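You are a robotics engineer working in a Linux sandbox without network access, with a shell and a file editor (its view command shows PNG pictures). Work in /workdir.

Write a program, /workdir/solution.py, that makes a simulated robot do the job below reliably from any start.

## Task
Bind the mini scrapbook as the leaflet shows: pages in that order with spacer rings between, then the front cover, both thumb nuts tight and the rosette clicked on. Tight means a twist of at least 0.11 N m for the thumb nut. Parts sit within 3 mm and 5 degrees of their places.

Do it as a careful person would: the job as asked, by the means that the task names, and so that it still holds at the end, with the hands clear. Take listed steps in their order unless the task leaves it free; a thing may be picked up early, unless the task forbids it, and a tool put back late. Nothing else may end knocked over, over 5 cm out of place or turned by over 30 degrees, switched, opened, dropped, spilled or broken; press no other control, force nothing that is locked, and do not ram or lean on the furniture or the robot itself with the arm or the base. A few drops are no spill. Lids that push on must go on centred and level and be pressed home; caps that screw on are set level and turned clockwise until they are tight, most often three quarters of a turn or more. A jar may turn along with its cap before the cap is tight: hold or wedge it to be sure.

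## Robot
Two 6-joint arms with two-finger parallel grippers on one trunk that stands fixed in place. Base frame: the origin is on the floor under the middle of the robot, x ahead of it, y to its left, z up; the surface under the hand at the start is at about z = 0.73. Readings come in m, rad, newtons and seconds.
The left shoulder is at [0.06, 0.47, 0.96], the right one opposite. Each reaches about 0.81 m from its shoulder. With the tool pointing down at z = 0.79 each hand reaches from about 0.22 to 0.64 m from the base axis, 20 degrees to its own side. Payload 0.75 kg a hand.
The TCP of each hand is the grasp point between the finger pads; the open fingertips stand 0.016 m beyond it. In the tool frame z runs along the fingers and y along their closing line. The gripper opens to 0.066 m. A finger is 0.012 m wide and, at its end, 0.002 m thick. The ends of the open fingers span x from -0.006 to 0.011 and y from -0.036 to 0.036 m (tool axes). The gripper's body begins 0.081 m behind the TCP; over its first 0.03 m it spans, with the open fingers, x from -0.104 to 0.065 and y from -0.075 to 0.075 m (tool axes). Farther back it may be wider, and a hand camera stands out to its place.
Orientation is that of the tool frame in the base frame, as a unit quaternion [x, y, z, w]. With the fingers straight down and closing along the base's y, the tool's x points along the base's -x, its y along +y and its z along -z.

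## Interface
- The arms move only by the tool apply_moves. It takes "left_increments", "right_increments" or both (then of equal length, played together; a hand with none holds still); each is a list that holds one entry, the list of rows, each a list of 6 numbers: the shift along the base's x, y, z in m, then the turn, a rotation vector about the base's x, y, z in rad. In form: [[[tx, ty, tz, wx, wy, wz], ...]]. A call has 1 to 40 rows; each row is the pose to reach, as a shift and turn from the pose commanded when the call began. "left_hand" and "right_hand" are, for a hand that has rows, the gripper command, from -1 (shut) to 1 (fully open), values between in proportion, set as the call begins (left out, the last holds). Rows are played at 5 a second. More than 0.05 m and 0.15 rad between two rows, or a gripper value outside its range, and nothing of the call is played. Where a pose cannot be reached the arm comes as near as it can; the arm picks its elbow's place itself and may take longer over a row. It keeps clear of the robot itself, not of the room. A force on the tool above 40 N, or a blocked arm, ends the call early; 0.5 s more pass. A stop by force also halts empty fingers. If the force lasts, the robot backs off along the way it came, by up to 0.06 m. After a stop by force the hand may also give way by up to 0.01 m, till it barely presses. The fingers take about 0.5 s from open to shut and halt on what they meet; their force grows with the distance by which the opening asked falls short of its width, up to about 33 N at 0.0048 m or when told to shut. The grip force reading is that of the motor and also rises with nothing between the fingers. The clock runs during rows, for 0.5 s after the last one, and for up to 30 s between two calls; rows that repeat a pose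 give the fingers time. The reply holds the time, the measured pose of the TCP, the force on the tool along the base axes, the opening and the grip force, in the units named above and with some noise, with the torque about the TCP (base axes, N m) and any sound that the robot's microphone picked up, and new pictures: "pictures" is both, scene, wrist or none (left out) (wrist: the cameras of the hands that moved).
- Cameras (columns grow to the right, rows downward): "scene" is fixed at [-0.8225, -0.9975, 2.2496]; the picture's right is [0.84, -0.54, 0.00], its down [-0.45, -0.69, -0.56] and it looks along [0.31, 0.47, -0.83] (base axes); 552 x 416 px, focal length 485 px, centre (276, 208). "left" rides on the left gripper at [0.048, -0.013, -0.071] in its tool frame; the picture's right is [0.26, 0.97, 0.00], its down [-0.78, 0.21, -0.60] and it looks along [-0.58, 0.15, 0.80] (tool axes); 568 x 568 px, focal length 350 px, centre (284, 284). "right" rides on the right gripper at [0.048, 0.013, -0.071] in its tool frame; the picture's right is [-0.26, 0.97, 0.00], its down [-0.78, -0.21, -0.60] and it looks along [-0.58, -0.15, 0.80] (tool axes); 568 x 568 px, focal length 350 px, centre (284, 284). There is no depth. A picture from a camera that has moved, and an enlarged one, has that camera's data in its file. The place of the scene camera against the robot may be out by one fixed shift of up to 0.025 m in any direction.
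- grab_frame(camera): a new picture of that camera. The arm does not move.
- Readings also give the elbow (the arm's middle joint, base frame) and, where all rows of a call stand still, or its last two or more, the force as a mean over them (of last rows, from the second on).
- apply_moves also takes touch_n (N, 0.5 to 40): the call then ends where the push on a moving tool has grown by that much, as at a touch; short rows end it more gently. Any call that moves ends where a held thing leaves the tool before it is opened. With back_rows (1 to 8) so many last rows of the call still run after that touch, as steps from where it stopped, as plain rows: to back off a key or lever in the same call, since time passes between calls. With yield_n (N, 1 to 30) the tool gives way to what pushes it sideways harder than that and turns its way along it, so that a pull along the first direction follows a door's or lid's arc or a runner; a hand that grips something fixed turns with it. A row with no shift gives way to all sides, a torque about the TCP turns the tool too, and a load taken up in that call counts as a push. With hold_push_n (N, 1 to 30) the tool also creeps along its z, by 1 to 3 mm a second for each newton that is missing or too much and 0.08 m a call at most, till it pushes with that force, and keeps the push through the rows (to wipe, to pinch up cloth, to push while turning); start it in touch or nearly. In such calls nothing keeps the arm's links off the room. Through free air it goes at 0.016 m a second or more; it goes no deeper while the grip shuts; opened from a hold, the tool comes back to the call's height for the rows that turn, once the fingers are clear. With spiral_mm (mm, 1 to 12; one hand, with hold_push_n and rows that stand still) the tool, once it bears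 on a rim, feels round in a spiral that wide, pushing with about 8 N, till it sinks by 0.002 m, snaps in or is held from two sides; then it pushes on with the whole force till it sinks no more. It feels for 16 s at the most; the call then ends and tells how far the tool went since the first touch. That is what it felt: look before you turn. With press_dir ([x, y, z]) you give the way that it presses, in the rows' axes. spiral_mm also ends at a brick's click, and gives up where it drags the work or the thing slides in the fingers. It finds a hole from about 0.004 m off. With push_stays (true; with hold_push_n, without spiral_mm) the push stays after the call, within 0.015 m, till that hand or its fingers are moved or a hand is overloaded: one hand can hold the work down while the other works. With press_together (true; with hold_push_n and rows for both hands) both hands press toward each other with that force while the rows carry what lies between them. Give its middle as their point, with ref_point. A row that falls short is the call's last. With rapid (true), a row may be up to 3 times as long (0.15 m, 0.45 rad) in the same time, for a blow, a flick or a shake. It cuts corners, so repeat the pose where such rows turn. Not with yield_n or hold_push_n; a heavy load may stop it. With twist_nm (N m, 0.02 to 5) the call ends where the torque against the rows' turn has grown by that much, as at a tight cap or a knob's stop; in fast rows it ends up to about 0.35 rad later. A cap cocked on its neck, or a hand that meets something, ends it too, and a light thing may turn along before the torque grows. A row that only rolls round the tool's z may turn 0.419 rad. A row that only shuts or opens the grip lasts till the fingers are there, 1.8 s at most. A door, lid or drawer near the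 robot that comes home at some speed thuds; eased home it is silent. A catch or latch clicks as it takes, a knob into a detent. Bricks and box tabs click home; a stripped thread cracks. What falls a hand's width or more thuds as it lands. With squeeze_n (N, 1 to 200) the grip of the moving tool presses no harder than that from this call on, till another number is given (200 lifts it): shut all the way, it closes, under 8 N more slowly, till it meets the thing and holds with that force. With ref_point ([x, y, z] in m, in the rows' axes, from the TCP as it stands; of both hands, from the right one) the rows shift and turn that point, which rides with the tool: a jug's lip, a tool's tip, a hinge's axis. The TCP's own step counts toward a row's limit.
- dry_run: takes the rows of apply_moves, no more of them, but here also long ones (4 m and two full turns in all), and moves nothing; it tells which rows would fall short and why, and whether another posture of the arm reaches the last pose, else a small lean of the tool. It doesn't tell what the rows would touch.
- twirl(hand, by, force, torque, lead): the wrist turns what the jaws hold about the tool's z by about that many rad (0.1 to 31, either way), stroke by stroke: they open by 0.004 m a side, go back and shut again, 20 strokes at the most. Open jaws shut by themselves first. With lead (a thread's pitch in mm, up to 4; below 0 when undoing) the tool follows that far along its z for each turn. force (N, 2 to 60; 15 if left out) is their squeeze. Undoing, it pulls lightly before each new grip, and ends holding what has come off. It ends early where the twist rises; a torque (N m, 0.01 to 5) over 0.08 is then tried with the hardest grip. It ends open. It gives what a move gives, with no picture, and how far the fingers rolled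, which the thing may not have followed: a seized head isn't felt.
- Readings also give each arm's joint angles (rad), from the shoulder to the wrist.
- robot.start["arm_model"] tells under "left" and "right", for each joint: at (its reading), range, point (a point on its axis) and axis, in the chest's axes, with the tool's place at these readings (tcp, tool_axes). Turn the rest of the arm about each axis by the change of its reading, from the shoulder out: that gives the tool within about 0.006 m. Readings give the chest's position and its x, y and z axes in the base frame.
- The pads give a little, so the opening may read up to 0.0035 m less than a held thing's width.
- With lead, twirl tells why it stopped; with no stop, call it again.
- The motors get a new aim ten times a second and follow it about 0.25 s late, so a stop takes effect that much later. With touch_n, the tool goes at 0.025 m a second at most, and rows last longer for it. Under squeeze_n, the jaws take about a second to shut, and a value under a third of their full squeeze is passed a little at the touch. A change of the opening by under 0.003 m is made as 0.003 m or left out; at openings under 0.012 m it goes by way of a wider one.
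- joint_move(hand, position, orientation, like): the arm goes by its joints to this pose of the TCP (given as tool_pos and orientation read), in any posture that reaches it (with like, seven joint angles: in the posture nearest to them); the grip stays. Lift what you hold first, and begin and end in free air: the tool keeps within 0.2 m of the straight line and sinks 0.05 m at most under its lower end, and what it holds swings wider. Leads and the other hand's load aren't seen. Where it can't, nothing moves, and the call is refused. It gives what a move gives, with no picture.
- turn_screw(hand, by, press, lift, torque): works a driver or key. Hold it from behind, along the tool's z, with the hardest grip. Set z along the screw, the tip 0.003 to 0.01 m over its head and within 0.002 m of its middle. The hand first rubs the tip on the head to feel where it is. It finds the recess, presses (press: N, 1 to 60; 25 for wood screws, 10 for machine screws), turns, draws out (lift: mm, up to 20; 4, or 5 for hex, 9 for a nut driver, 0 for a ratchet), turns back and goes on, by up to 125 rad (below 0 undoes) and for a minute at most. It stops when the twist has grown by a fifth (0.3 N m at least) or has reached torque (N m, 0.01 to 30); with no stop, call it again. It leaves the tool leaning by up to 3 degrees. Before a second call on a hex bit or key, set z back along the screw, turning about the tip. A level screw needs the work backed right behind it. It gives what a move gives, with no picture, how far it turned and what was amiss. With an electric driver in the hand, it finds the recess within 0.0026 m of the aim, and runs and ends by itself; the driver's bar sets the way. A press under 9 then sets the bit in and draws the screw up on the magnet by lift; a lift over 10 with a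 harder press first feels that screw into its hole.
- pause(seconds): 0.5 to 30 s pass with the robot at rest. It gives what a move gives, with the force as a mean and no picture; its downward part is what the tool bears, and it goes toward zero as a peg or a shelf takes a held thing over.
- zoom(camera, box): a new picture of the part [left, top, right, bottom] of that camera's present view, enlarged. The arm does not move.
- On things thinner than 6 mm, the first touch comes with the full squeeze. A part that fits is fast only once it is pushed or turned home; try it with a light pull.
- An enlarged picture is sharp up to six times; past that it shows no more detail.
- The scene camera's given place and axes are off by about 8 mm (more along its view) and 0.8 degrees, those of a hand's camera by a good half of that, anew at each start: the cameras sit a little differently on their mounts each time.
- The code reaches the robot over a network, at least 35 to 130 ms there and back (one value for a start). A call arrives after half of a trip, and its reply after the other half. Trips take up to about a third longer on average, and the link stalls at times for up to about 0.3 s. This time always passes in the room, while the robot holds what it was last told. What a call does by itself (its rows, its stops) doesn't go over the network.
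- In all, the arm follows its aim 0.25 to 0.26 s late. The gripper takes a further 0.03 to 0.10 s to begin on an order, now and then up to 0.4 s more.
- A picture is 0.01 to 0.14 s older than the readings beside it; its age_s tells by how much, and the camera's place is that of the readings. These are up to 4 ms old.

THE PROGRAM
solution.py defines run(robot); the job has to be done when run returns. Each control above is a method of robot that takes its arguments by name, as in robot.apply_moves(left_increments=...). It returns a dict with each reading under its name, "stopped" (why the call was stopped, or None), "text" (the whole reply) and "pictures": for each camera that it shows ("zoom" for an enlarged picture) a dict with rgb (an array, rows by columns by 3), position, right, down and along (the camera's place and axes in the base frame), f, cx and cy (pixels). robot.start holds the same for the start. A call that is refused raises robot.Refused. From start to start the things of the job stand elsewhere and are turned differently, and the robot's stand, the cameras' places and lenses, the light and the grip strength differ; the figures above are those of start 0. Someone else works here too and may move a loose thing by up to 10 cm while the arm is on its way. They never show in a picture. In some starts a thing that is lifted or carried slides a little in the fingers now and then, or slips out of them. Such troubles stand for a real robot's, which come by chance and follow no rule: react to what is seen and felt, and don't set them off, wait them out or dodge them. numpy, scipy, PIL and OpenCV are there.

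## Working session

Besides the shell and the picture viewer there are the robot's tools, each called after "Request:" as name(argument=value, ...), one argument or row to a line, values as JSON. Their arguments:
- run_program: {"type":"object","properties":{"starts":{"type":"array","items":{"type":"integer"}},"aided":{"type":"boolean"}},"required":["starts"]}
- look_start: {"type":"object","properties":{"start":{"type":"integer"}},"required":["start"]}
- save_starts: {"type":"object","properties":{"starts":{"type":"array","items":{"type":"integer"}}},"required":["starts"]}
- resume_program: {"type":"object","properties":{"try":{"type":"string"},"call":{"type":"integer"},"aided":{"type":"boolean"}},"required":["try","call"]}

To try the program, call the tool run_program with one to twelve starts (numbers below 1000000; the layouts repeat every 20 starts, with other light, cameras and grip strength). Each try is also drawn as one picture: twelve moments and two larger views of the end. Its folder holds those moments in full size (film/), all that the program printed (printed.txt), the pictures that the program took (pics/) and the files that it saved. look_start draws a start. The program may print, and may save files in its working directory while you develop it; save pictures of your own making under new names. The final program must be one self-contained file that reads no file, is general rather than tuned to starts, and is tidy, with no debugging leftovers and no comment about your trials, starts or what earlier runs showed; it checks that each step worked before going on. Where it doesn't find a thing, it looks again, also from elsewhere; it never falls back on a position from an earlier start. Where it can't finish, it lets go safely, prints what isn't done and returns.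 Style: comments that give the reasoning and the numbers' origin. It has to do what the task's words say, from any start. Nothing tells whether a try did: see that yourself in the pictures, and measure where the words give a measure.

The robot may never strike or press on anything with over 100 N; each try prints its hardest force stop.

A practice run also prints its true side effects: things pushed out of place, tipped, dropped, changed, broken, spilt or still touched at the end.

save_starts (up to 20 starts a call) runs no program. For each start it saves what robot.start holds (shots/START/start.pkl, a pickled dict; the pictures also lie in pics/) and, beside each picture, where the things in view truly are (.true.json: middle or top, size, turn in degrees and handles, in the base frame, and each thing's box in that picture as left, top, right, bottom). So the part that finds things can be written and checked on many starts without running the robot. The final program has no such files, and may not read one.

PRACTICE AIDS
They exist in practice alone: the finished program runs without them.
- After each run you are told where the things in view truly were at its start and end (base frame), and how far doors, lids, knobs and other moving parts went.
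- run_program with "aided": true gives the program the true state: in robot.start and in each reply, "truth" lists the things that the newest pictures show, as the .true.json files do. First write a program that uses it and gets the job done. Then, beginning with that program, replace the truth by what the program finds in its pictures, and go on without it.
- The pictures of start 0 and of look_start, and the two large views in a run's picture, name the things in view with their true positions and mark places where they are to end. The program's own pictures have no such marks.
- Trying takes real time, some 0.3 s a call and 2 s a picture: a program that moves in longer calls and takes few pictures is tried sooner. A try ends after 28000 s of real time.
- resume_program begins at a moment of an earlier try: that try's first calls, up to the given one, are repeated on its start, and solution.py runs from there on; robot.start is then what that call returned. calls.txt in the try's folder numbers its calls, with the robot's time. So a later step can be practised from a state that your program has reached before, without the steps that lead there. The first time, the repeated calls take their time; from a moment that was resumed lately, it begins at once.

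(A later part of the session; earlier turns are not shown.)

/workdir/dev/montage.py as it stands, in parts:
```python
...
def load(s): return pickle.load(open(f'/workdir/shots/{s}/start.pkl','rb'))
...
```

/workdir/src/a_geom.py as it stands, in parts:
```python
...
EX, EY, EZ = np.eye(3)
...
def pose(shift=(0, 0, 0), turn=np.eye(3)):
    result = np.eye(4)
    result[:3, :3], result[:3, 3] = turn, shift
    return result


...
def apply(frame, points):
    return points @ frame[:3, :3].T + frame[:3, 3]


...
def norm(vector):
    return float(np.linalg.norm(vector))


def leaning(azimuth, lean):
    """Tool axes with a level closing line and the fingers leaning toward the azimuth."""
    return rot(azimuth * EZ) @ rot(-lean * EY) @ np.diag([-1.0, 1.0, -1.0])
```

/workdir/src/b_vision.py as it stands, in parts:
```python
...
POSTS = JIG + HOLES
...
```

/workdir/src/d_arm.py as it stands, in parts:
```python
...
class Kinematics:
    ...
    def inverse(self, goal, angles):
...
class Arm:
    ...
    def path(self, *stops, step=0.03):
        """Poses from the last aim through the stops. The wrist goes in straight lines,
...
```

```bash
cd /workdir; cat src/c_find.py src/d_arm.py
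```

```text
def plan_points(low, high, height, step):
    """A level grid of points; rows run along x and columns along y."""
    xs, ys = (np.arange(a, b, step) for a, b in zip(low, high))
    return np.stack(np.meshgrid(xs, ys, [height], indexing="ij"), -1)[:, :, 0]


def blob_response(mask, size, border, step):
    """1 where the mask fills a box of that size and none of the border round it."""
    inner, outer = (2 * np.round(np.array(box)[::-1] / step / 2).astype(int) + 1
                    for box in (size, np.add(size, 2 * border)))
    within, around = (cv2.boxFilter(mask, -1, tuple(box), normalize=False) for box in (inner, outer))
    return within / inner.prod() - (around - within) / (outer.prod() - inner.prod())


def find_mat(view, camera):
    """The mat's pose in the frame that `camera` is given in, good to about 5 mm.

    Slides the pattern of the stands and the jig over a plan view of the picture.
    """
    step = 0.003
    points = plan_points((0.0, -0.8), (0.9, 0.8), MAT_HEIGHT + 0.008, step)
    sheets = {colour: blob_response(view.plan(view.mask(colour), camera, points),
                                    (0.058, 0.128), 0.018, step) for colour in SHEET_COLOURS}
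    any_sheet = np.max(list(sheets.values()), 0)
    rings = blob_response(view.plan(view.mask("wood"), camera, points), (0.018, 0.018), 0.009, step)
    pattern = ([(any_sheet, stand) for stand in SHEET_STANDS] + [(sheets["teal"], JIG[:2])]
               + [(0.3 * rings, stand) for stand in RING_STANDS])
    best = -np.inf, None
    for yaw in np.radians(np.arange(-20, 21, 2)):
        score = 0
        for response, (x, y) in pattern:
            rows, columns, _ = rot(yaw * EZ) @ (x, y, 0) / step
            score += cv2.warpAffine(response, np.array([[1, 0, -columns], [0, 1, -rows]]),
                                    response.shape[::-1])
        if score.max() > best[0]:
            x, y, _ = points.reshape(-1, 3)[score.argmax()]
            best = score.max(), flat_pose(x, y, MAT_HEIGHT, yaw)
    return best[1]


def sheets_on_stands(view, camera):
    """The sheets that this view shows lying on stands, known by their colours."""
    masks = {colour: view.mask(colour) for colour in SHEET_COLOURS}
    sheets = []
    for x, y in SHEET_STANDS:
        points = plan_points((x - 0.025, y - 0.05), (x + 0.025, y + 0.06), 0.01, 0.002)
        shares = {colour: view.plan(mask, camera, points).mean() for colour, mask in masks.items()}
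        colour = max(shares, key=shares.get)
        if shares[colour] > 0.2:
            sheets.append(Sheet(colour, flat_pose(x, y, SHEET_STAND_HEIGHT)))
    return sheets


# ---------------------------------------------------------------------------
# The arms
# ---------------------------------------------------------------------------
JOINTS = [0, 1, 3, 4, 5, 6]     # the third of the seven readings is a dummy
SHOULDER = 1
WRIST_TO_TCP = 0.2
REACH = 0.57                    # shoulder to wrist; the straight arm has 0.606 and wavers
OPENING = 0.066

# Where the hand cameras are meant to sit, in the tool's frame.
MOUNTS = {"left": pose((0.04803, -0.01275, -0.07095), rot(np.radians([-31.11, -23.95, 72.48]))),
          "right": pose((0.04803, 0.01275, -0.07095), rot(np.radians([-25.67, -33.34, 100.86])))}

# The outline of the right hand's open fingers as its camera sees it (the left is its
# mirror image): start and end in mm, and the way out of the finger.
FINGER_OUTLINE = [
    ((-1.1, 32.9, 13.0), (-9.8, 35.2, -14.1), -EX), ((-0.9, -32.0, 12.9), (-9.05, -33.6, -14.5), -EX),
    ((0.6, 32.85, 14.55), (6.6, 32.95, 14.7), EZ), ((0.6, -32.0, 14.2), (6.6, -32.05, 14.3), EZ),
    ((10.0, 33.3, 13.0), (15.8, 43.1, -13.0), EX), ((9.6, -33.4, 13.0), (15.7, -42.2, -13.6), EX),
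]

# A wedge round one finger, from the same outline: x, distance behind its pad, z.
FINGER = MM * np.array([(-1.3, 0, 15.5), (9.3, 0, 15.5), (-1.3, 2, 15.5), (9.3, 2, 15.5),
                        (-24, 0, -55), (24, 0, -55), (-24, 27, -55), (24, 27, -55)])

# How far the truth may lie from the readings (one deviation): the six joints' zeros, the
# give of four joints per N m of weight, the base's shift and tilt, the camera's mount.
ERROR_SPREAD = np.r_[0.1, [0.03] * 4, 0.06, [0.004] * 4, 0.03, 0.03, 0.004, 0.01, 0.01,
                     [0.005] * 3, [0.008] * 3]
ZEROS, GIVE, BASE_SHIFT, BASE_TILT, MOUNT = (slice(a, b) for a, b in
                                             ((0, 6), (6, 10), (10, 13), (13, 15), (15, 21)))
# What a single look leaves unexplained: the readings' noise and the kit's own tolerances.
LOOK_NOISE = np.diag([0.2 * MM] * 3 + [0.0012] * 3)


def adjoint(frame):
    """Carries a twist out of the given frame into its parent."""
    turn = frame[:3, :3]
    return np.block([[turn, np.cross(frame[:3, 3], turn.T).T], [np.zeros((3, 3)), turn]])


class Kinematics:
    """One arm's chain of joints in the robot's base frame."""

    def __init__(self, start, side):
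        model = start["arm_model"][side]
        chest = np.array([0.0, 0.0, round(start["chest position"][2], 2)])
        self.zero, self.limits = (np.array(model[key])[JOINTS] for key in ("at", "range"))
        self.points = np.array(model["point"])[JOINTS] + chest
        axes = np.array(model["axis"])[JOINTS]
        self.axes = axes / np.linalg.norm(axes, axis=1)[:, None]
        self.tool = pose(model["tcp"] + chest,
                         Rotation.from_matrix(np.transpose(model["tool_axes"])).as_matrix())

    def chain(self, angles):
        """The tool's pose, and each joint's axis and a point on it."""
        frame, axes, points = np.eye(4), [], []
        for axis, point, angle in zip(self.axes, self.points, angles - self.zero):
            axes.append(frame[:3, :3] @ axis)
            points.append(apply(frame, point))
            turn = rot(axis * angle)
            frame = frame @ pose(point - turn @ point, turn)
        return frame @ self.tool, np.array(axes), np.array(points)

    def forward(self, angles):
        return self.chain(angles)[0]

    def inverse(self, goal, angles):
        angles = np.array(angles, float)
        for _ in range(60):
            tool, axes, points = self.chain(angles)
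            miss = np.r_[goal[:3, 3] - tool[:3, 3], rotvec(goal[:3, :3] @ tool[:3, :3].T)]
            if np.abs(miss).max() < 1e-6:
                break
            jacobian = np.c_[np.cross(axes, tool[:3, 3] - points), axes].T
            step = np.linalg.solve(jacobian.T @ jacobian + 1e-6 * np.eye(6), jacobian.T @ miss)
            angles += step * min(1, 0.3 / np.abs(step).max())
            angles[2] = max(angles[2], 0.2)     # stay with the elbow up
        return angles

    def loads(self, angles):
        """Torques of the links' weight (about 0.9 kg each) on the four middle joints."""
        tool, axes, points = self.chain(angles)
        weights = [(1, (points[1] + points[2]) / 2), (2, (points[2] + points[4]) / 2),
                   (4, (2 * points[4] + tool[:3, 3]) / 3)]
        return np.array([sum(np.cross(at - points[joint], -9 * EZ) @ axes[joint]
                             for link, at in weights if link >= joint) for joint in (1, 2, 3, 4)])


class Calibration:
    """Learns, from looks at the mat and the fingers, where the tool truly is."""

    def __init__(self, kinematics, side, base):
        self.kinematics, self.nominal_mount, self.nominal_base = kinematics, MOUNTS[side], base
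        self.errors = np.zeros(len(ERROR_SPREAD))
        self.covariance = np.diag(ERROR_SPREAD ** 2)
        self.looks = []

    @property
    def mount(self):
        return self.nominal_mount @ from_twist(self.errors[MOUNT])

    @property
    def base(self):
        shoulder = pose(self.kinematics.points[SHOULDER])
        offset = from_twist(np.r_[self.errors[BASE_SHIFT], self.errors[BASE_TILT], 0])
        return self.nominal_base @ shoulder @ offset @ inv(shoulder)

    def offsets(self, loads):
        return self.errors[ZEROS] + np.r_[0, self.errors[GIVE] * loads, 0]

    def tool(self, angles):
        return self.base @ self.kinematics.forward(angles + self.offsets(self.kinematics.loads(angles)))

    def angles(self, goal, near):
        """The joint readings at which the tool is truly at the goal."""
        true = self.kinematics.inverse(inv(self.base) @ goal, near + self.errors[ZEROS])
        return true - self.offsets(self.kinematics.loads(true - self.errors[ZEROS]))

    def camera(self, angles, loads):
        """The camera's pose, and its twist (own frame) for each of the errors."""
        tool, axes, points = self.kinematics.chain(angles + self.offsets(loads))
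        camera = tool @ self.mount
        axes = np.vstack([axes, EX, EY])
        points = np.vstack([points, points[[SHOULDER, SHOULDER]]])
        turns = adjoint(inv(camera)) @ np.c_[np.cross(points, axes), axes].T
        shifts = adjoint(inv(camera))[:, :3]
        return self.base @ camera, np.c_[turns[:, :6], turns[:, 1:5] * loads, shifts,
                                         turns[:, 6:], np.eye(6)]

    def spread(self, angles):
        """The camera's pose and the twists (own frame) by which it may be off."""
        camera, jacobian = self.camera(angles, self.kinematics.loads(angles))
        return camera, np.linalg.cholesky(jacobian @ self.covariance @ jacobian.T + LOOK_NOISE ** 2)

    def learn(self, angles, fit):
        """Adds a fit of the mat, or with no angles one of the fingers, and solves anew."""
        seen = inv(fit.pose)
        # Neighbouring edge samples share their faults, so they count a quarter each.
        information = adjoint(seen).T @ fit.information @ adjoint(seen) / 4
        covariance = np.linalg.inv(information + np.eye(6)) + LOOK_NOISE ** 2
        loads = None if angles is None else self.kinematics.loads(angles)
        self.looks.append((angles, loads, seen, np.linalg.inv(np.linalg.cholesky(covariance))))
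        for _ in range(3):
            normal, pull = np.diag(ERROR_SPREAD ** -2.0), self.errors / ERROR_SPREAD ** 2
            for look in self.looks:
                miss, jacobian = self.residual(*look)
                # One look that disagrees with the others loses its say.
                weight = 1 if look is self.looks[-1] and len(self.looks) < 8 else 1 / (1 + miss @ miss / 40)
                normal, pull = normal + weight * jacobian.T @ jacobian, pull + weight * jacobian.T @ miss
            self.covariance = np.linalg.inv(normal)
            self.errors = self.errors - self.covariance @ pull

    def residual(self, angles, loads, seen, whiten):
        if angles is None:
            camera, jacobian = self.mount, np.eye(len(self.errors))[MOUNT]
        else:
            camera, jacobian = self.camera(angles, loads)
        return whiten @ to_twist(inv(seen) @ camera), whiten @ jacobian


class Arm:
    def __init__(self, robot, side):
        self.robot, self.side = robot, side
        self.sign = 1 if side == "left" else -1
        self.kinematics = Kinematics(robot.start, side)
        self.calibration = Calibration(self.kinematics, side, pose(-MAT_HEIGHT * EZ))
        self.read(robot.start)
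        self.goal = self.angles.copy()      # the readings that were last asked for
        self.command = self.angles.copy()   # what was sent to get them
        self.rising = False
        self.grey = None

    def read(self, reply):
        self.reply = reply
        tool = pose(reply[self.side + "_tool_pos"],
                    Rotation.from_quat(reply[self.side + "_orientation"]).as_matrix())
        # The tool's pose is read more finely than the joints, so the angles come from it.
        self.angles = self.kinematics.inverse(tool, np.array(reply[self.side + "_joint angles"])[JOINTS])
        self.width = reply[self.side + "_gripper_width"]
        self.force = np.array(reply[self.side + "_ft_force"])

    def take_over(self):
        """Rows count from the last command, which is unknown until one is given outright."""
        tool = self.kinematics.forward(self.angles)
        self.command = self.goal = self.angles
        self.read(self.robot.joint_move(
            hand=self.side, position=tool[:3, 3].tolist(),
            orientation=Rotation.from_matrix(tool[:3, :3]).as_quat().tolist(),
            like=np.insert(self.angles, 2, 0).tolist()))

    @property
    def tool(self):
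        return self.calibration.tool(self.angles)

    @property
    def aim(self):
        return self.calibration.tool(self.goal)

    @property
    def camera(self):
        return self.tool @ self.calibration.mount

    def reaches(self, tool, reach=REACH):
        shoulder = apply(self.calibration.base, self.kinematics.points[SHOULDER])
        return norm(apply(tool, -WRIST_TO_TCP * EZ) - shoulder) <= reach

    def bearing(self, point):
        x, y, _ = point - apply(self.calibration.base, self.kinematics.points[SHOULDER])
        return np.arctan2(y, x)

    def send(self, commands, width=None, **options):
        """Plays joint commands as rows, split where the interface's limits ask for it."""
        if width is not None:
            options[self.side + "_hand"] = float(np.clip(2 * width / OPENING - 1, -1, 1))
        steps = [self.command]
        for command in commands:
            change = to_twist(inv(self.kinematics.forward(steps[-1])) @ self.kinematics.forward(command))
            count = 1 + int(max(norm(change[:3]) / 0.046, norm(change[3:]) / 0.135))
            steps += list(np.linspace(steps[-1], command, count + 1)[1:])
        for first in range(1, len(steps), 40):
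            chunk = steps[first:first + 40]
            origin = self.kinematics.forward(self.command)
            rows = [[*(tool[:3, 3] - origin[:3, 3]), *rotvec(tool[:3, :3] @ origin[:3, :3].T)]
                    for tool in map(self.kinematics.forward, chunk)]
            options[self.side + "_increments"] = [np.array(rows).tolist()]
            self.read(self.robot.apply_moves(**options))
            self.command = chunk[-1]
            if self.reply["stopped"] or "out of reach" in self.reply["text"]:
                # Both make the robot take up its present pose as the command.
                self.goal, self.command, self.rising = self.angles, self.angles, False
                return False
        return True

    def follow(self, tools, **options):
        """Moves through true poses of the tool, allowing for the joints' lag."""
        commands = []
        for tool in tools:
            goal = self.calibration.angles(tool, self.goal)
            if abs(goal[SHOULDER] - self.goal[SHOULDER]) > 0.002:
                self.rising = goal[SHOULDER] < self.goal[SHOULDER]
            self.goal = goal
            load = self.kinematics.loads(goal)[0]
            sag = 0.0042 * load * self.rising + 0.002 * load
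            commands.append(goal - sag * np.eye(6)[SHOULDER])
        return self.send(commands, **options)

    def path(self, *stops, step=0.03):
        """Poses from the last aim through the stops. The wrist goes in straight lines,
        which keeps it within reach, and the fingertips' height changes evenly."""
        tools, start = [], self.aim
        for stop in stops:
            turn = rotvec(stop[:3, :3] @ start[:3, :3].T)
            wrists = [apply(end, -WRIST_TO_TCP * EZ) for end in (start, stop)]
            count = 1 + int(max(norm(stop[:3, 3] - start[:3, 3]) / step, norm(turn) / 0.11))
            for share in np.arange(1, count + 1) / count:
                axes = rot(share * turn) @ start[:3, :3]
                at = wrists[0] + share * (wrists[1] - wrists[0]) + WRIST_TO_TCP * axes[:, 2]
                at[2] = start[2, 3] + share * (stop[2, 3] - start[2, 3])
                tools.append(pose(at, axes))
            start = stop
        return tools

    def move(self, *stops, step=0.03, rest=1, **options):
        return self.follow(self.path(*stops, step=step) + [stops[-1]] * rest, **options)

    def steer(self, point, drop, shift=np.zeros(3), yaw=0.0, **options):
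        """One step down. The wrist alone makes the sideways shift of a point of the tool,
        since the big joints stick for several millimetres; it tilts 0.3 degrees per mm."""
        calibration = self.calibration
        command = calibration.angles(raised(calibration.tool(self.command), -drop), self.command)
        tool, axes, points = self.kinematics.chain(self.angles + calibration.errors[ZEROS])
        turn = calibration.base[:3, :3].T
        effect = np.c_[np.cross(axes, apply(tool, point) - points) @ turn[:, :2], axes @ turn[:, 2]]
        command[3:] += np.linalg.lstsq(effect[3:].T, np.r_[shift[:2], yaw], rcond=0.02)[0]
        rows = 1 + int(abs(drop) / (4 * MM))
        done = self.send(np.linspace(self.command, command, rows + 1)[1:], **options)
        self.goal, self.rising = self.angles, False
        return done

    def miss(self, goal, point):
        """How far a point of the tool is from where the goal has it, and the turn about z."""
        tool = self.tool
        return apply(tool, point) - apply(goal, point), rotvec(tool[:3, :3] @ goal[:3, :3].T)[2]

    def descend(self, goal, point, clearance, tolerance, play=0.05, stride=12 * MM):
        """Brings a point of the tool down through free air to `clearance` over its goal.

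        The shoulder has 25 mm of play when it reverses, so the hand only goes down. It
        wavers by 0.7 mm on the way, and more after steering, so it steers by the mean of
        its misses and the last step must be a plain one.
        """
        mean, count = np.zeros(2), 0
        for _ in range(24):
            shift, yaw = self.miss(goal, point)
            trace('desc', shift, yaw, self)
            mean, count = (count * mean + shift[:2]) / (count + 1), min(count + 1, 2.5)
            left = shift[2] - clearance
            centred = norm(mean) < tolerance + 0.3 * MM * (count < 2) and abs(yaw) < play
            if centred and count >= 2 and left < MM:
                return True
            if shift[2] < min(clearance - 2 * MM, 0.5 * MM):
                break
            if centred:
                self.steer(point, np.clip(0.6 * left, 1.2 * MM, stride))
            else:
                self.steer(point, np.clip(0.25 * left, 0, stride / 2), -0.85 * mean, -0.7 * yaw)
                mean, count = 0.15 * mean, 0.3
        return False

    def sink(self, goal, point, preload, step=2 * MM):
        """Goes on straight down to the goal; False if something holds the tool up.

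        The arm is a spring of about 0.6 N per mm, so the lead of the command, which stops
        growing at `preload`, sets the push.
        """
        lead = 0.0
        while True:
            shift, yaw = self.miss(goal, point)
            trace('sink %.1f' % (lead * 1000), shift, yaw, self)
            if shift[2] < 0.8 * MM or lead > preload:
                return shift[2] < 0.8 * MM
            drop = np.clip(0.7 * shift[2], 1.5 * MM, step)
            self.steer(point, drop)
            lead = max(0.9 * lead + drop - (shift[2] - self.miss(goal, point)[0][2]), 0)

    def set_width(self, width, rows=3, **options):
        return self.send([self.command] * rows, width, **options)

    def picture(self, box=None):
        if box is None:
            picture = self.robot.grab_frame(camera=self.side)["pictures"][self.side]
        else:
            picture = self.robot.zoom(camera=self.side, box=box)["pictures"]["zoom"]
        return self.view(picture)

    def view(self, picture):
        if self.grey is None:
            self.grey = mat_colour(picture["rgb"])
        view = View(picture, self.grey)
        margin = 1.2 * MM + 1.5 * np.sqrt(np.diag(self.calibration.covariance)[MOUNT][:3].max())
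        for side in (-1, 1):
            corners = np.array([(x + (margin if x > 0 else -margin),
                                 side * (self.width / 2 + y + (margin if y else -margin)),
                                 z + margin * (z > 0)) for x, y, z in FINGER])
            view.hide(apply(inv(self.calibration.mount), corners))
        return view

    def fit_fingers(self, views):
        """Fits the open fingers in the mean of several views, where all else blurs away."""
        view = View({"rgb": np.mean([view.rgb for view in views], 0), "f": views[0].focal,
                     "cx": views[0].centre[0] + 0.5, "cy": views[0].centre[1] + 0.5}, self.grey)
        mirror = np.array([1, -self.sign, 1]) * MM
        samples = np.concatenate([segment(start * mirror, end * mirror, out, -0.7 * BRIGHTNESS, MM)
                                  for start, end, out in FINGER_OUTLINE])
        mount = self.calibration.mount
        # The mount may be 10 mm off, which is 40 pixels.
        return Fit(view, lambda eye: samples, inv(mount), adjoint(mount) * ERROR_SPREAD[MOUNT],
                   (60, 40, 20, 10, 5, 3))

    def fit_mat(self, view, things, others=()):
        camera, spread = self.calibration.spread(self.angles)
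        # Three deviations of the view's middle, in pixels, set how far the search goes.
        distance = camera[2, 3] / max(-camera[2, 2], 0.5)
        doubt = 3 * view.focal * norm(spread[:2] / distance + spread[[4, 3]] * [[1], [-1]])
        reaches = [reach for reach in (20, 14, 10, 7, 5) if reach < 1.5 * doubt] + [4, 3]
        return Fit(view, lambda eye: visible_edges(things, eye, others), inv(camera),
                   adjoint(camera) @ spread * 2, reaches)
```

```bash
cd /workdir; cat src/e_job.py src/f_work.py dev/hook.py dev/x2.py dev/x4.py build.sh dev/sheet.py
```

```text
# ---------------------------------------------------------------------------
# The job
# ---------------------------------------------------------------------------
TRAVEL = 0.105      # TCP height at which fingers and load clear the posts by 25 mm


class Unfinished(Exception):
    """A step could not be done."""


class Job:
    def __init__(self, robot):
        self.robot = robot
        self.left, self.right = Arm(robot, "left"), Arm(robot, "right")
        self.arms = self.right, self.left
        self.mat = Mat()
        self.supply = [ring(flat_pose(x, y, RING_STAND_HEIGHT)) for x, y in RING_STANDS]
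        self.book = []

    @property
    def things(self):
        return [self.mat, *self.supply, *self.book]

    def other(self, arm):
        return self.left if arm is self.right else self.right

    def over(self, arm, point, azimuth, lean=0.0):
        """The tool at a point, leaning at least as asked and as far as the reach needs."""
        while lean < np.radians(50) and not arm.reaches(pose(point, leaning(azimuth, lean))):
            lean += 0.02
        return pose(point, leaning(azimuth, lean))

    def travel(self, arm, goal, height=TRAVEL, **options):
        """Up, across and down."""
        start = arm.aim
        stops = [raised(end, height - end[2, 3]) for end in (start, goal) if end[2, 3] < height]
        return arm.move(*stops, goal, **options)

    def park(self, arm):
        """Over the arm's own end of the table, well clear of the other's work."""
        goal = arm.calibration.base @ pose((0.33, 0.36 * arm.sign, MAT_HEIGHT + 0.17),
                                           leaning(-0.4 * arm.sign, 0.0))
        self.travel(arm, goal, step=0.045, rest=0)

    def look(self, arm):
        """Takes a picture and learns the arm's errors from the kit in it."""
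        view = arm.picture()
        fit = arm.fit_mat(view, self.things)
        if fit.support > 0.5 and fit.count > 60:
            arm.calibration.learn(arm.angles, fit)
        return view

    def find_kit(self, arm):
        """Looks for the mat from above until the three sheets on this side are seen."""
        first = arm.view(self.robot.start["pictures"][arm.side])
        for x, y in ((0.30, 0.2), (0.36, 0.2), (0.26, 0.28), (0.30, 0.12), (0.40, 0.28), (0.24, 0.15)):
            arm.move(pose((x, y * arm.sign, 0.23), leaning(0.0, 0.0)), step=0.045, rest=2)
            arm.grey = None
            view = arm.picture()
            if not arm.calibration.looks:
                fingers = arm.fit_fingers([first, view])
                if fingers.support < 0.8:
                    continue
                arm.calibration.learn(None, fingers)
            mat = find_mat(view, raised(arm.camera, MAT_HEIGHT))
            sheets = [sheet for sheet in sheets_on_stands(view, inv(mat) @ raised(arm.camera, MAT_HEIGHT))
                      if sheet.place[1, 3] * arm.sign > 0]
            if len(sheets) == 3:
                arm.calibration.nominal_base = inv(mat)
                fit = arm.fit_mat(view, self.things + sheets)
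                if fit.support > 0.6:
                    arm.calibration.learn(arm.angles, fit)
                    self.supply += sheets
                    return
                arm.calibration.nominal_base = pose(-MAT_HEIGHT * EZ)
        raise Unfinished("the kit was not found")

    def survey(self, arm):
        """Looks from postures like those of the work: over the stands and at the posts."""
        for x, y, z, turn, lean in ((-0.04, 0.12, 0.17, 0, 0), (-0.10, 0.22, 0.09, 40, 0),
                                    (-0.10, 0.30, 0.07, 0, 15), (0.05, 0.29, 0.08, -40, 25),
                                    (0.04, 0.20, 0.09, 0, 10), (-0.07, 0.03, 0.10, 0, 0),
                                    (0.01, 0.03, 0.11, -35, 25), (0.01, 0.03, 0.11, 25, 25)):
            point = np.array([x, y * arm.sign, z])
            azimuth = arm.bearing(point) + np.radians(turn) * arm.sign
            self.travel(arm, self.over(arm, point, azimuth, np.radians(lean)), z, step=0.045, rest=2)
            self.look(arm)


    def grip(self, arm, local, places, azimuths, depth, lean=0.0):
        """Tool poses that hold a thing's point `local` at each of its places.

        All have the same lean, so that the thing stays level. The fingers' lowest corner
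        lies `depth` under that point.
        """
        while True:
            pad = np.array([3.5 * MM, 0, 16 * MM - (depth - 6.5 * MM * np.sin(lean)) / np.cos(lean)])
            tools = [pose(apply(place, local), leaning(azimuth, lean)) @ pose(-pad)
                     for place, azimuth in zip(places, azimuths)]
            if lean > np.radians(48) or all(arm.reaches(raised(tool, height)) for tool in tools
                                            for height in (0, TRAVEL - tool[2, 3])):
                return tools
            lean += 0.02

    def measure(self, arm, view, thing, doubt, reaches=(10, 7, 5, 3)):
        """Fits a thing that lies level, to within `doubt` of where it was thought to be."""
        others = [other for other in self.things if other is not thing]
        spread = adjoint(thing.place) * [doubt, doubt, 0.3 * MM, 0.003, 0.003, 10 * doubt]
        fit = Fit(view, lambda eye: visible_edges([thing], eye, others), inv(arm.camera), spread, reaches)
        return arm.camera @ fit.pose @ thing.place, fit

    def swing(self, arm, centre, pad):
        """Joint readings that turn the jaws clockwise about the upright through `centre`.

        The hand has to lean to reach the posts, so the wrist goes round as well. It leans up
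        to 12 degrees more at the stroke's ends, which keeps the sticky shoulder still; the
        pads pivot on the nut by that much.
        """
        def angles(turn, lean):
            tool = pose(centre, leaning(arm.bearing(centre) + turn, lean)) @ pose(-pad)
            return arm.calibration.angles(tool, arm.angles)

        least = np.pi - tilt_of(arm.tool)
        half = min(np.arccos(np.sin(least) / np.sin(least + np.radians(12))), np.radians(65))
        stroke = []
        for turn in np.linspace(half, -half, 2 * int(half / 0.13) + 3):
            lean = brentq(lambda lean: angles(turn, lean)[SHOULDER] - arm.angles[SHOULDER],
                          least - 0.08, least + 0.45, xtol=1e-4)
            stroke.append(angles(turn, lean))
        return np.array(stroke)


import pickle, time
np.set_printoptions(precision=2, suppress=True, linewidth=200)
def err(arm, goal=None):
    g = arm.aim if goal is None else goal; t = arm.tool
    return np.r_[(t[:3,3]-g[:3,3])*1000, np.degrees(rotvec(t[:3,:3]@g[:3,:3].T))]
def save(job, name):
    r = job.robot; job.robot = job.left.robot = job.right.robot = None
    pickle.dump(job, open(name, 'wb')); job.robot = job.left.robot = job.right.robot = r
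_learn = Calibration.learn
def learn(self, angles, fit):
    before = None if angles is None else self.tool(angles)
    _learn(self, angles, fit)
    if angles is not None: print('look sup %.2f n %d shift' % (fit.support, fit.count), (self.tool(angles)[:3,3]-before[:3,3])*1000)
Calibration.learn = learn
def log(*a): print(*a)
PICS=[]
def snap(job, arm, tag, zoom=None, **kw):
    v = arm.picture(zoom); cv2.imwrite('s%02d_%s.png' % (len(PICS), tag), v.rgb[..., ::-1])
    PICS.append(dict(tag=tag, side=arm.side, rgb=v.rgb, f=v.focal, c=v.centre, angles=arm.angles, tool=arm.tool, cam=arm.camera, width=arm.width, grey=arm.grey, **kw))
    pickle.dump(PICS, open('pics.pkl','wb')); return v
def truth(rep):
    T = rep.get('truth') or []; T = T if isinstance(T, list) else T['things']
    return [(t['name'][:6], t['centre'], t.get('yaw'), t.get('tilt')) for t in T]
import sys, types
_m = sys.modules['sol'] = types.ModuleType('sol')
for _k, _v in list(globals().items()):
    if isinstance(_v, type) and _v.__module__ == __name__: _v.__module__ = 'sol'; setattr(_m, _k, _v)
def load_job(robot, name):
    job = pickle.load(open(name, 'rb')); job.robot = job.left.robot = job.right.robot = robot; return job
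def trace(tag, shift, turn, arm): print('  ', tag, shift*1000, '%.1f'%np.degrees(turn), arm.force)
_send = Arm.send
def send(self, commands, *a, **k):
    ok = _send(self, commands, *a, **k)
    if not ok: print('!!', self.reply['stopped'], [l for l in self.reply['text'].split('\n') if 'reach' in l or 'stop' in l])
    return ok
Arm.send = send
_read = Arm.read
def read(self, reply):
    _read(self, reply)
    for l in reply.get('text','').split('\n'):
        if any(w in l for w in ('sound','heard','click','thud','crack','left the')): print('TEXT', l)
Arm.read = read
def run(robot):
    job = load_job(robot, '/workdir/runs/011_start0/job.pkl'); L, R = job.left, job.right
    L.take_over(); R.take_over()
    Z=[184,150,384,350]; last=[L]
    def do(A, thing, local, seat, azs, depth, opening, squeeze, key, down):
        if last[0] is not A: job.park(last[0])
        last[0]=A
        pick, put = job.grip(A, local, [thing.place, seat], azs, depth, np.radians(10))
        print('==',A.side,thing.name,'lean', np.degrees(np.pi-tilt_of(pick)))
        point = apply(inv(pick)@thing.place, local)
        for k in range(3):
            job.travel(A, raised(pick,.03), width=opening); print('load',A.kinematics.loads(A.angles)[0],'e',(A.command-A.angles)*1e3); snap(job,A,'pre',place=thing.place)
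            A.descend(pick, point, .5*MM, 1.2*MM)
            A.set_width(0, 7, squeeze_n=squeeze); print('closed', A.width, A.reply[A.side+'_grasp_force'], err(A,pick))
            held = inv(A.tool)@thing.place; A.goal=A.angles; w=A.width
            A.move(raised(A.tool,.03),step=.01); print('lifted',A.width,err(A))
            if A.width>w-.003: break
        job.supply.remove(thing)
        c = apply(held, local); held = pose((0,-c[1],0))@held
        yaw = 0 if isinstance(thing,Sheet) else azs[1]-azs[0]
        put = seat@flat_pose(0,0,0,yaw)@inv(held); top = raised(put, POST_TOP-seat[2,3]); point=apply(held,key)
        job.travel(A, raised(top,.022), top[2,3]+.035); print('load',A.kinematics.loads(A.angles)[0],'e',(A.command-A.angles)*1e3); snap(job,A,'hover',held=held)
        if not isinstance(thing,Sheet): snap(job,A,'hoverz',Z,held=held)
        top=pose(rot(A.bearing(top[:3,3])*EZ)@[-.3*MM,0,0])@top
        for k in range(5):
            ok = A.descend(top, point, 2.5*MM, .45*MM, .02 if isinstance(thing,Sheet) else 1, 5*MM) and A.sink(raised(top,-5*MM), point, 4.5*MM, 4*MM); print('engaged',ok)
            if ok: break
            A.move(raised(top,.035),raised(top,.022),step=.012)
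        snap(job,A,'in',None if isinstance(thing,Sheet) else Z,held=held)
        if not ok: raise Exception('blocked')
        A.sink(raised(put,min(down,POST_TOP-seat[2,3]-8*MM)),point,8*MM,10*MM)
        A.set_width(opening); A.goal=A.angles; A.move(raised(top,.03),step=.012); print('up',err(A)); snap(job,A,'after',seat=seat)
        print([t for t in truth(A.reply) if abs(t[1][1]+.0)<.06 and t[1][0]>.43 and t[1][2]>.748+seat[2,3]])
        thing.place=seat; job.book.append(thing); save(job,'job%d.pkl'%len(job.book))
    z=SHEET
    for colour in SHEET_COLOURS:
        sheet=[t for t in job.supply if t.colour==colour][0]; A=L if sheet.place[1,3]>0 else R
        do(A, sheet, np.array([0,.048,SHEET/2]), flat_pose(*JIG[:2],z), [-A.sign*np.pi/2]*2, 5*MM, .066, 16, np.array([0,.056,0]), 2.5*MM); z+=SHEET
        if colour=='teal': break
        for B in (A,job.other(A)):
            p=POSTS[1 if B is L else 0]
            r=min([t for t in job.supply if t.colour=='wood' and t.place[1,3]*B.sign>0],key=lambda t:t.place[0,3])
            do(B, r, np.array([0,0,RING/2]), flat_pose(*p[:2],z), [B.bearing(r.place[:3,3])-B.sign*(.7 if r.place[0,3]<-.02 else 0), B.bearing(p)-.2*B.sign], 6*MM, .034, 30, np.zeros(3), 25*MM)
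        z+=RING
    job.park(last[0]); save(job,'jobend.pkl')
def nuts(robot,side='left'): return [t[1:] for t in truth(robot.grab_frame(camera=side)) if t[0] in('thumb ','back c') and t[1][0]>.44]
def run(robot):
    job = load_job(robot, '/workdir/runs/019_start0/jobend.pkl'); L, R = job.left, job.right
    globals()['trace']=lambda *a: None
    A=L; Z=[184,150,384,350]
    n=nut(flat_pose(-.075,.065)); job.supply.append(n); p=POSTS[1]; az=A.bearing(p); local=np.array([0,0,.007])
    seat=flat_pose(*p[:2],.055)
    pick,put=job.grip(A,local,[n.place,seat],[az,az],5*MM,np.radians(6)); print('lean',180-np.degrees(tilt_of(pick)))
    job.travel(A,raised(pick,.03),width=.04); v=snap(job,A,'pre',place=n.place)
    n.place,fit=job.measure(A,v,n,1.5*MM); n.place=flat_pose(*n.place[:2,3]); print('nut',n.place[:3,3]*1e3,fit.support,fit.count)
    pick,put=job.grip(A,local,[n.place,seat],[az,az],5*MM,np.radians(6)); pad=apply(inv(pick)@n.place,local)
    A.descend(pick,pad,.5*MM,.8*MM); A.set_width(0,7,squeeze_n=30); print('closed',A.width,err(A,pick))
    held=inv(A.tool)@n.place; held=pose((0,-apply(held,local)[1],0))@held; A.goal=A.angles; A.move(raised(A.tool,.03),step=.01); print('held',held[:3,3]*1e3,A.width)
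    top=raised(seat,.005)@inv(held); point=held[:3,3]
    job.travel(A, raised(top,.022), top[2,3]+.035); snap(job,A,'hoverz',Z,held=held)
    for k in range(5):
        A.descend(top, point, 2.5*MM, .7*MM, 1, 5*MM); A.sink(raised(top,-9*MM), point, 5*MM, 4*MM); print('in',A.miss(top,point)[0]*1e3)
        if A.miss(top,point)[0][2]<-3*MM: break
        A.move(raised(top,.035),raised(top,.022),step=.012)
    print(nuts(robot))
    centre=p+[0,0,.0615]; pad=apply(inv(A.tool),centre)*[1,0,1]; print('pad',pad*1e3,'e',(A.command-A.angles)*1e3)
    S=job.swing(A,centre,pad); lag=np.zeros(6); lag[1]=(A.command-A.angles)[1]-.012
    print(len(S),S[0],S[len(S)//2],S[-1])
    def play(S,**o):
        C=S+lag; d=np.sign(np.diff(S,axis=0,prepend=S[:1])); C[:,0]+=.0025*d[:,0]
        return A.send(C,**o)
    def rep(tag): print(tag,'%.0f'%A.reply['time_s'],(apply(A.tool,pad)-centre)*1e3,'w',A.width,'F',A.force,'M',A.reply['left_moment'],'e',(A.command-A.angles)*1e3)
    play(S[len(S)//2:]); rep('first'); print(nuts(robot))
    last=None; sq=8; stuck=0
    for k in range(34):
        A.set_width(.027,2); play(S[::-1]); rep(' back')
        A.set_width(0,6 if sq<9 else 5,squeeze_n=sq); play(S); rep('turn sq%d'%sq); N=nuts(robot); print('     ',N)
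        yaw=[t for t in N if t[0][2]>.8]; yaw=yaw[0][1] if yaw else None
        if yaw is not None and last is not None and (last-yaw)%360<40 or (last is not None and yaw is not None and (last-yaw)%360>340):
            stuck+=1; sq={8:12,12:16,16:22,22:33,33:33}[sq]; snap(job,A,'stuck',Z)
            if stuck>5: break
        last=yaw
    A.set_width(.03,2); A.goal=A.angles; A.move(raised(A.tool,.04),step=.012); snap(job,A,'end'); save(job,'job.pkl')
#!/bin/sh
cd /workdir; cat src/[a-y]_*.py > solution.py; if [ -n "$1" ]; then cat dev/hook.py "$@" >> solution.py; else cat src/z_*.py >> solution.py; fi; python3 -m py_compile solution.py
import sys,cv2,numpy as np
def sheet(ims,out,cols=3,size=568,rot=True,labels=None):
    t=[]
    for k,i in enumerate(ims):
        if rot: i=cv2.rotate(i,cv2.ROTATE_180)
        s=size/max(i.shape[:2]); i=cv2.resize(i,None,fx=s,fy=s,interpolation=cv2.INTER_AREA if s<1 else cv2.INTER_CUBIC)
        c=np.zeros((size,size,3),np.uint8); c[:i.shape[0],:i.shape[1]]=i[:size,:size]
        if labels: cv2.putText(c,str(labels[k]),(5,20),0,0.6,(0,255,255),2)
        t.append(c)
    while len(t)%cols: t.append(np.zeros_like(t[0]))
    cv2.imwrite(out,np.vstack([np.hstack(t[i:i+cols]) for i in range(0,len(t),cols)]))
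if __name__=='__main__':
    out,cols,size=sys.argv[1],int(sys.argv[2]),int(sys.argv[3])
    fs=sys.argv[4:]
    sheet([cv2.imread(f) for f in fs],out,cols,size,labels=[f.split('/')[-1][:-4] for f in fs])
```

View /workdir/start0/pics/000_scene.png

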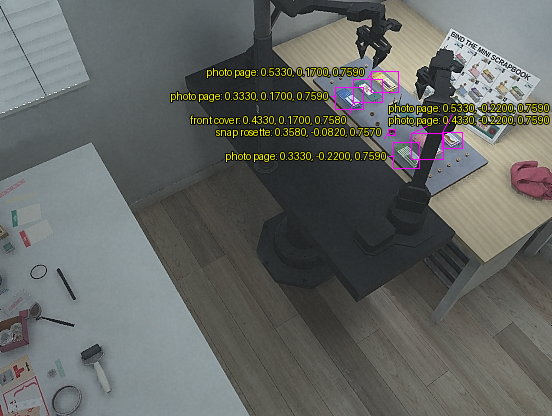

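```bash
cd /workdir; cat runs/021_start0/printed.txt | tail -30; ls runs/021_start0 runs/021_start0/pics | head -40; tail -5 runs/021_start0/calls.txt; cat dev/t10.py; cat runs/020_start0/printed.txt | tail -40
```

```text
lean 17.45915590261646
nut [-74.73  64.84   0.  ] 0.8989898989898989 51
closed 0.0168 [-0.53  0.57 -0.72  0.36 -0.69 -0.11]
held [ 4.72 -0.09 19.01] 0.0168
in [ 1.35 -0.59 -5.02]
[([0.498, 0.031, 0.809], 90.0, 0), ([0.478, -0.025, 0.778], -91.0, 0)]
pad [ 3.93 -0.   12.38] e [-5.98  3.2  -3.11  1.77 -1.89 -7.15]
Traceback (most recent call last):
  File "solution.py", line 1017, in run
    S=job.swing(A,centre,pad); lag=np.zeros(6); lag[1]=(A.command-A.angles)[1]-.012
  File "solution.py", line 948, in swing
    lean = brentq(lambda lean: angles(turn, lean)[SHOULDER] - arm.angles[SHOULDER],
ValueError: f(a) and f(b) must have different signs
runs/021_start0:
calls.txt
film
film.png
pics
pics.pkl
printed.txt
s00_pre.png
s01_hoverz.png
solution.py

runs/021_start0/pics:
858_left.json
858_left.png
872_zoom.json
872_zoom.png
886_left.json
886_left.png
823 870.6 s apply_moves
824 871.6 s apply_moves
825 872.4 s apply_moves
826 873.2 s apply_moves
827 873.3 s grab_frame
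import pickle,numpy as np,sys
sys.path.insert(0,'/workdir'); from solution import *
np.set_printoptions(precision=1, suppress=True, linewidth=220)
D,kd=pickle.load(open('runs/012_start0/D.pkl','rb')); K=Kinematics.__new__(Kinematics); K.__dict__.update(kd)
q0=D[0]['q']
for j in range(5):
    print('joint',j)
    for d in D:
        if d['j']!=j: continue
        tool,ax,pt=K.chain(d['q']); J=np.c_[np.cross(ax,tool[:3,3]-pt),ax]
        tau=J@np.r_[d['F'],d['M']]
        print('c %6.1f q %6.1f e %6.1f tau %6.2f'%((d['c'][j]-q0[j])*1e3,(d['q'][j]-q0[j])*1e3,(d['c'][j]-d['q'][j])*1e3,tau[j]), '| q',(d['q']-q0)*1e3)
   sink 7.0 [ 0.37 -0.15  3.99] -0.2 [-1.7  3.1  9.8]
[('front ', [0.477, -0.024, 0.799], -90.0, 0), ('thumb ', [0.459, 0.031, 0.809], 91.0, 0), ('back c', [0.478, -0.025, 0.778], -90.0, 0)]
0 895.4 [-0.8   0.18 -4.7 ] 0.0172 [1.4 0.  0.4] [-0.27, -0.09, 0.02] ('ngers rolled: 2.67 | strokes: 5 | stopped: the arm has no room for the strokes', 'the arm has no room for the strokes')
[('front ', [0.477, -0.026, 0.799], -89.0, 0), ('thumb ', [0.458, 0.031, 0.809], -40.0, 0), ('back c', [0.477, -0.025, 0.778], -90.0, 0)]
time_s: 895.4
left_tool_pos: [0.459, 0.0334, 0.8211]
left_orientation: [0.929, -0.369, 0.014, -0.001]
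left_ft_force: [1.4, 0.0, 0.4]
left_moment: [-0.27, -0.09, 0.02]
left_gripper_width: 0.0172
left_grasp_force: 12.1
left_joint angles: [0.836, 1.045, 0.0, 0.654, -0.014, 1.419, -3.06]
left_elbow: [0.254, 0.255, 1.059]
right_tool_pos: [0.3251, -0.3563, 0.9226]
right_orientation: [-0.199, 0.98, -0.007, 0.002]
right_ft_force: [0.5, 0.1, 0.3]
right_moment: [0.0, 0.02, 0.02]
right_gripper_width: 0.034
right_grasp_force: 0.1
right_joint angles: [0.415, -0.117, 0.0, 2.183, -0.017, 1.073, 0.021]
right_elbow: [0.082, -0.46, 1.2651]
chest position: [0.0001, 0.0001, 0.96]
chest axes: [[1.0, 0.0, 0.0], [0.0, 1.0, 0.0], [0.0, 0.0, 1.0]]
fingers rolled: 2.67
strokes: 5
stopped: the arm has no room for the strokes
1 933.7 [-13.07  17.1  -37.09] 0.0024 [ 5.5 -5.6  6.8] [0.07, -0.05, -0.03] ('0002, 1.0]] | fingers rolled: 0.035 | strokes: 2 | stopped: the grip shut on nothing', 'the grip shut on nothing')
[('front ', [0.482, -0.026, 0.801], -90.0, 2), ('thumb ', [0.462, 0.03, 0.81], -34.0, 2), ('back c', [0.48, -0.026, 0.779], -90.0, 2)]
2 946.9 [-14.42  21.09 -47.11] 0.0 [ 4.1 -5.2  1.8] [0.19, 0.07, -0.02] ('.0]] | fingers rolled: 0.0 | strokes: 0 | stopped: the grip shut on nothing', 'the grip shut on nothing')
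[('front ', [0.484, -0.025, 0.802], -89.0, 2), ('thumb ', [0.464, 0.031, 0.811], -26.0, 3), ('back c', [0.48, -0.025, 0.78], -91.0, 3)]
3 977.7 [-16.13  21.04 -45.87] 0.0 [-3.8  3.8  1.7] [-0.03, -0.12, 0.0] ('0001, 1.0]] | fingers rolled: 0.0 | strokes: 0 | stopped: the grip shut on nothing', 'the grip shut on nothing')
[('front ', [0.482, -0.026, 0.8], -89.0, 1), ('thumb ', [0.461, 0.031, 0.81], -25.0, 1), ('back c', [0.479, -0.025, 0.779], -91.0, 1)]
4 1005.1 [-19.74  19.6  -49.95] 0.0 [-9.5 10.3  0.7] [-0.15, -0.22, -0.01] ('ngers rolled: 0.0 | strokes: 0 | stopped: the grip shut on nothing', 'the grip shut on nothing')
[('front ', [0.481, -0.025, 0.799], -89.0, 0), ('thumb ', [0.461, 0.031, 0.809], -28.0, 0), ('back c', [0.478, -0.025, 0.778], -91.0, 0)]
5 1007.4 [-19.54  19.51 -49.85] 0.0 [-8.2  8.6  0.2] [-0.17, -0.24, -0.03] ('ngers rolled: 0.0 | strokes: 0 | stopped: the jaws are shut, and hold nothing', 'the jaws are shut, and hold nothing')
[('front ', [0.481, -0.025, 0.799], -89.0, 0), ('thumb ', [0.461, 0.031, 0.809], -28.0, 0), ('back c', [0.478, -0.025, 0.778], -91.0, 0)]
6 1009.7 [-19.44  19.51 -49.75] 0.0 [-7.6  7.5  1.2] [-0.18, -0.21, -0.02] ('ngers rolled: 0.0 | strokes: 0 | stopped: the jaws are shut, and hold nothing', 'the jaws are shut, and hold nothing')
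[('front ', [0.481, -0.025, 0.799], -89.0, 0), ('thumb ', [0.461, 0.031, 0.809], -28.0, 0), ('back c', [0.478, -0.025, 0.778], -91.0, 0)]
7 1012.0 [-19.34  19.41 -49.65] 0.0 [-6.9  6.7  1.1] [-0.25, -0.25, 0.03] ('.0]] | fingers rolled: 0.0 | strokes: 0 | stopped: the jaws are shut, and hold nothing', 'the jaws are shut, and hold nothing')
[('front ', [0.481, -0.025, 0.799], -89.0, 0), ('thumb ', [0.461, 0.031, 0.809], -28.0, 0), ('back c', [0.478, -0.025, 0.778], -91.0, 0)]
```

```bash
cd /workdir; cat > dev/t11.py <<'E'
import pickle,numpy as np,sys
sys.path.insert(0,'/workdir'); from solution import *
job=pickle.load(open('runs/019_start0/jobend.pkl','rb'))
for name,(cx,cy) in {'0':(.433,-.02),'1':(.383,-.07),'2':(.383,-.02),'6':(.483,-.07),'10':(.433,-.07),'15':(.483,-.02),'18':(.433,.03)}.items():
  for A in job.arms:
    K=A.kinematics
    for pi,p in enumerate(POSTS):
      c=np.array([cx,cy,.748+.0615])+p; sh=K.points[1]; b=np.arctan2(*(c-sh)[1::-1]); pad=np.array([.0039,0,.0124])
      out=[]
      for reach in (.57,.585,.595):
        lam=0.02
        T=lambda phi,lam: pose(c,leaning(b+phi,lam))@pose(-pad)
        while norm(apply(T(0,lam),-.2*EZ)-sh)>reach: lam+=.005
        q=K.inverse(T(0,lam),A.angles); q0=q.copy(); r=[]
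        l=lam; res={}
        for phi in np.radians(np.arange(2,90,2)):
            ok=False
            for l in np.arange(l,lam+.5,.005):
                if norm(apply(T(phi,l),-.2*EZ)-sh)>.603: continue
                q=K.inverse(T(phi,l),q)
                if q[1]<=q0[1]+1e-3: ok=True;break
            if not ok: break
            for d in (5,10,20):
                if l<lam+np.radians(d): res[d]=round(np.degrees(phi))
        out.append('lam %2.0f %s'%(np.degrees(lam),list(res.values())))
      print(name,A.side[0],pi,'D %.3f'%norm((c-sh)[:2]),' | '.join(out))
E
python3 dev/t11.py
```

```text
0 r 0 D 0.640 lam 21 [30, 38, 46] | lam 17 [36, 44, 52] | lam 14 [40, 50, 58]
0 r 1 D 0.665 lam 28 [24, 32, 38] | lam 24 [28, 38, 44] | lam 21 [32, 40, 48]
0 l 0 D 0.593 lam  8 [50, 58, 64] | lam  4 [64, 72, 74] | lam  2 [82, 84, 84]
0 l 1 D 0.619 lam 15 [36, 46, 52] | lam 11 [44, 52, 60] | lam  9 [50, 60, 66]
1 r 0 D 0.570 lam  2 [76, 80, 80] | lam  1 [88, 88, 88] | lam  1 [88, 88, 88]
1 r 1 D 0.594 lam  9 [48, 58, 64] | lam  5 [62, 70, 74] | lam  2 [80, 82, 82]
1 l 0 D 0.601 lam 10 [44, 54, 60] | lam  6 [56, 64, 70] | lam  4 [66, 74, 76]
1 l 1 D 0.624 lam 17 [36, 44, 52] | lam 12 [42, 52, 58] | lam 10 [46, 56, 64]
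2 r 0 D 0.611 lam 13 [40, 50, 56] | lam  9 [48, 58, 64] | lam  6 [56, 66, 70]
2 r 1 D 0.633 lam 19 [32, 40, 48] | lam 15 [38, 48, 56] | lam 12 [42, 52, 60]
2 l 0 D 0.561 lam  1 [88, 88, 88] | lam  1 [88, 88, 88] | lam  1 [88, 88, 88]
2 l 1 D 0.585 lam  6 [56, 64, 68] | lam  2 [78, 82, 82] | lam  1 [88, 88, 88]
6 r 0 D 0.636 lam 20 [32, 40, 46] | lam 16 [36, 46, 54] | lam 13 [40, 50, 58]
6 r 1 D 0.664 lam 28 [24, 32, 38] | lam 23 [28, 38, 44] | lam 21 [32, 42, 50]
6 l 0 D 0.664 lam 28 [24, 32, 38] | lam 23 [28, 38, 44] | lam 21 [32, 42, 50]
6 l 1 D 0.690 lam 36 [20, 26, 30] | lam 31 [24, 30, 36] | lam 28 [26, 34, 42]
10 r 0 D 0.602 lam 11 [44, 54, 60] | lam  7 [54, 64, 70] | lam  4 [66, 72, 76]
10 r 1 D 0.628 lam 18 [34, 42, 50] | lam 14 [40, 50, 56] | lam 11 [44, 54, 62]
10 l 0 D 0.631 lam 19 [32, 42, 48] | lam 15 [38, 48, 56] | lam 12 [42, 54, 60]
10 l 1 D 0.656 lam 25 [26, 34, 40] | lam 21 [30, 40, 48] | lam 19 [34, 44, 52]
15 r 0 D 0.673 lam 30 [24, 30, 36] | lam 26 [26, 34, 42] | lam 23 [30, 38, 46]
15 r 1 D 0.699 lam 39 [18, 24, 26] | lam 34 [22, 28, 34] | lam 31 [24, 32, 38]
15 l 0 D 0.628 lam 18 [34, 42, 50] | lam 14 [40, 50, 56] | lam 11 [44, 54, 62]
15 l 1 D 0.656 lam 25 [26, 34, 40] | lam 21 [30, 40, 48] | lam 18 [34, 44, 52]
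18 r 0 D 0.680 lam 33 [22, 28, 32] | lam 28 [26, 32, 40] | lam 25 [28, 36, 44]
18 r 1 D 0.703 lam 40 [18, 22, 24] | lam 35 [22, 28, 32] | lam 32 [24, 30, 38]
18 l 0 D 0.557 lam  1 [88, 88, 88] | lam  1 [88, 88, 88] | lam  1 [88, 88, 88]
18 l 1 D 0.585 lam  6 [56, 66, 70] | lam  2 [78, 82, 82] | lam  1 [88, 88, 88]
```

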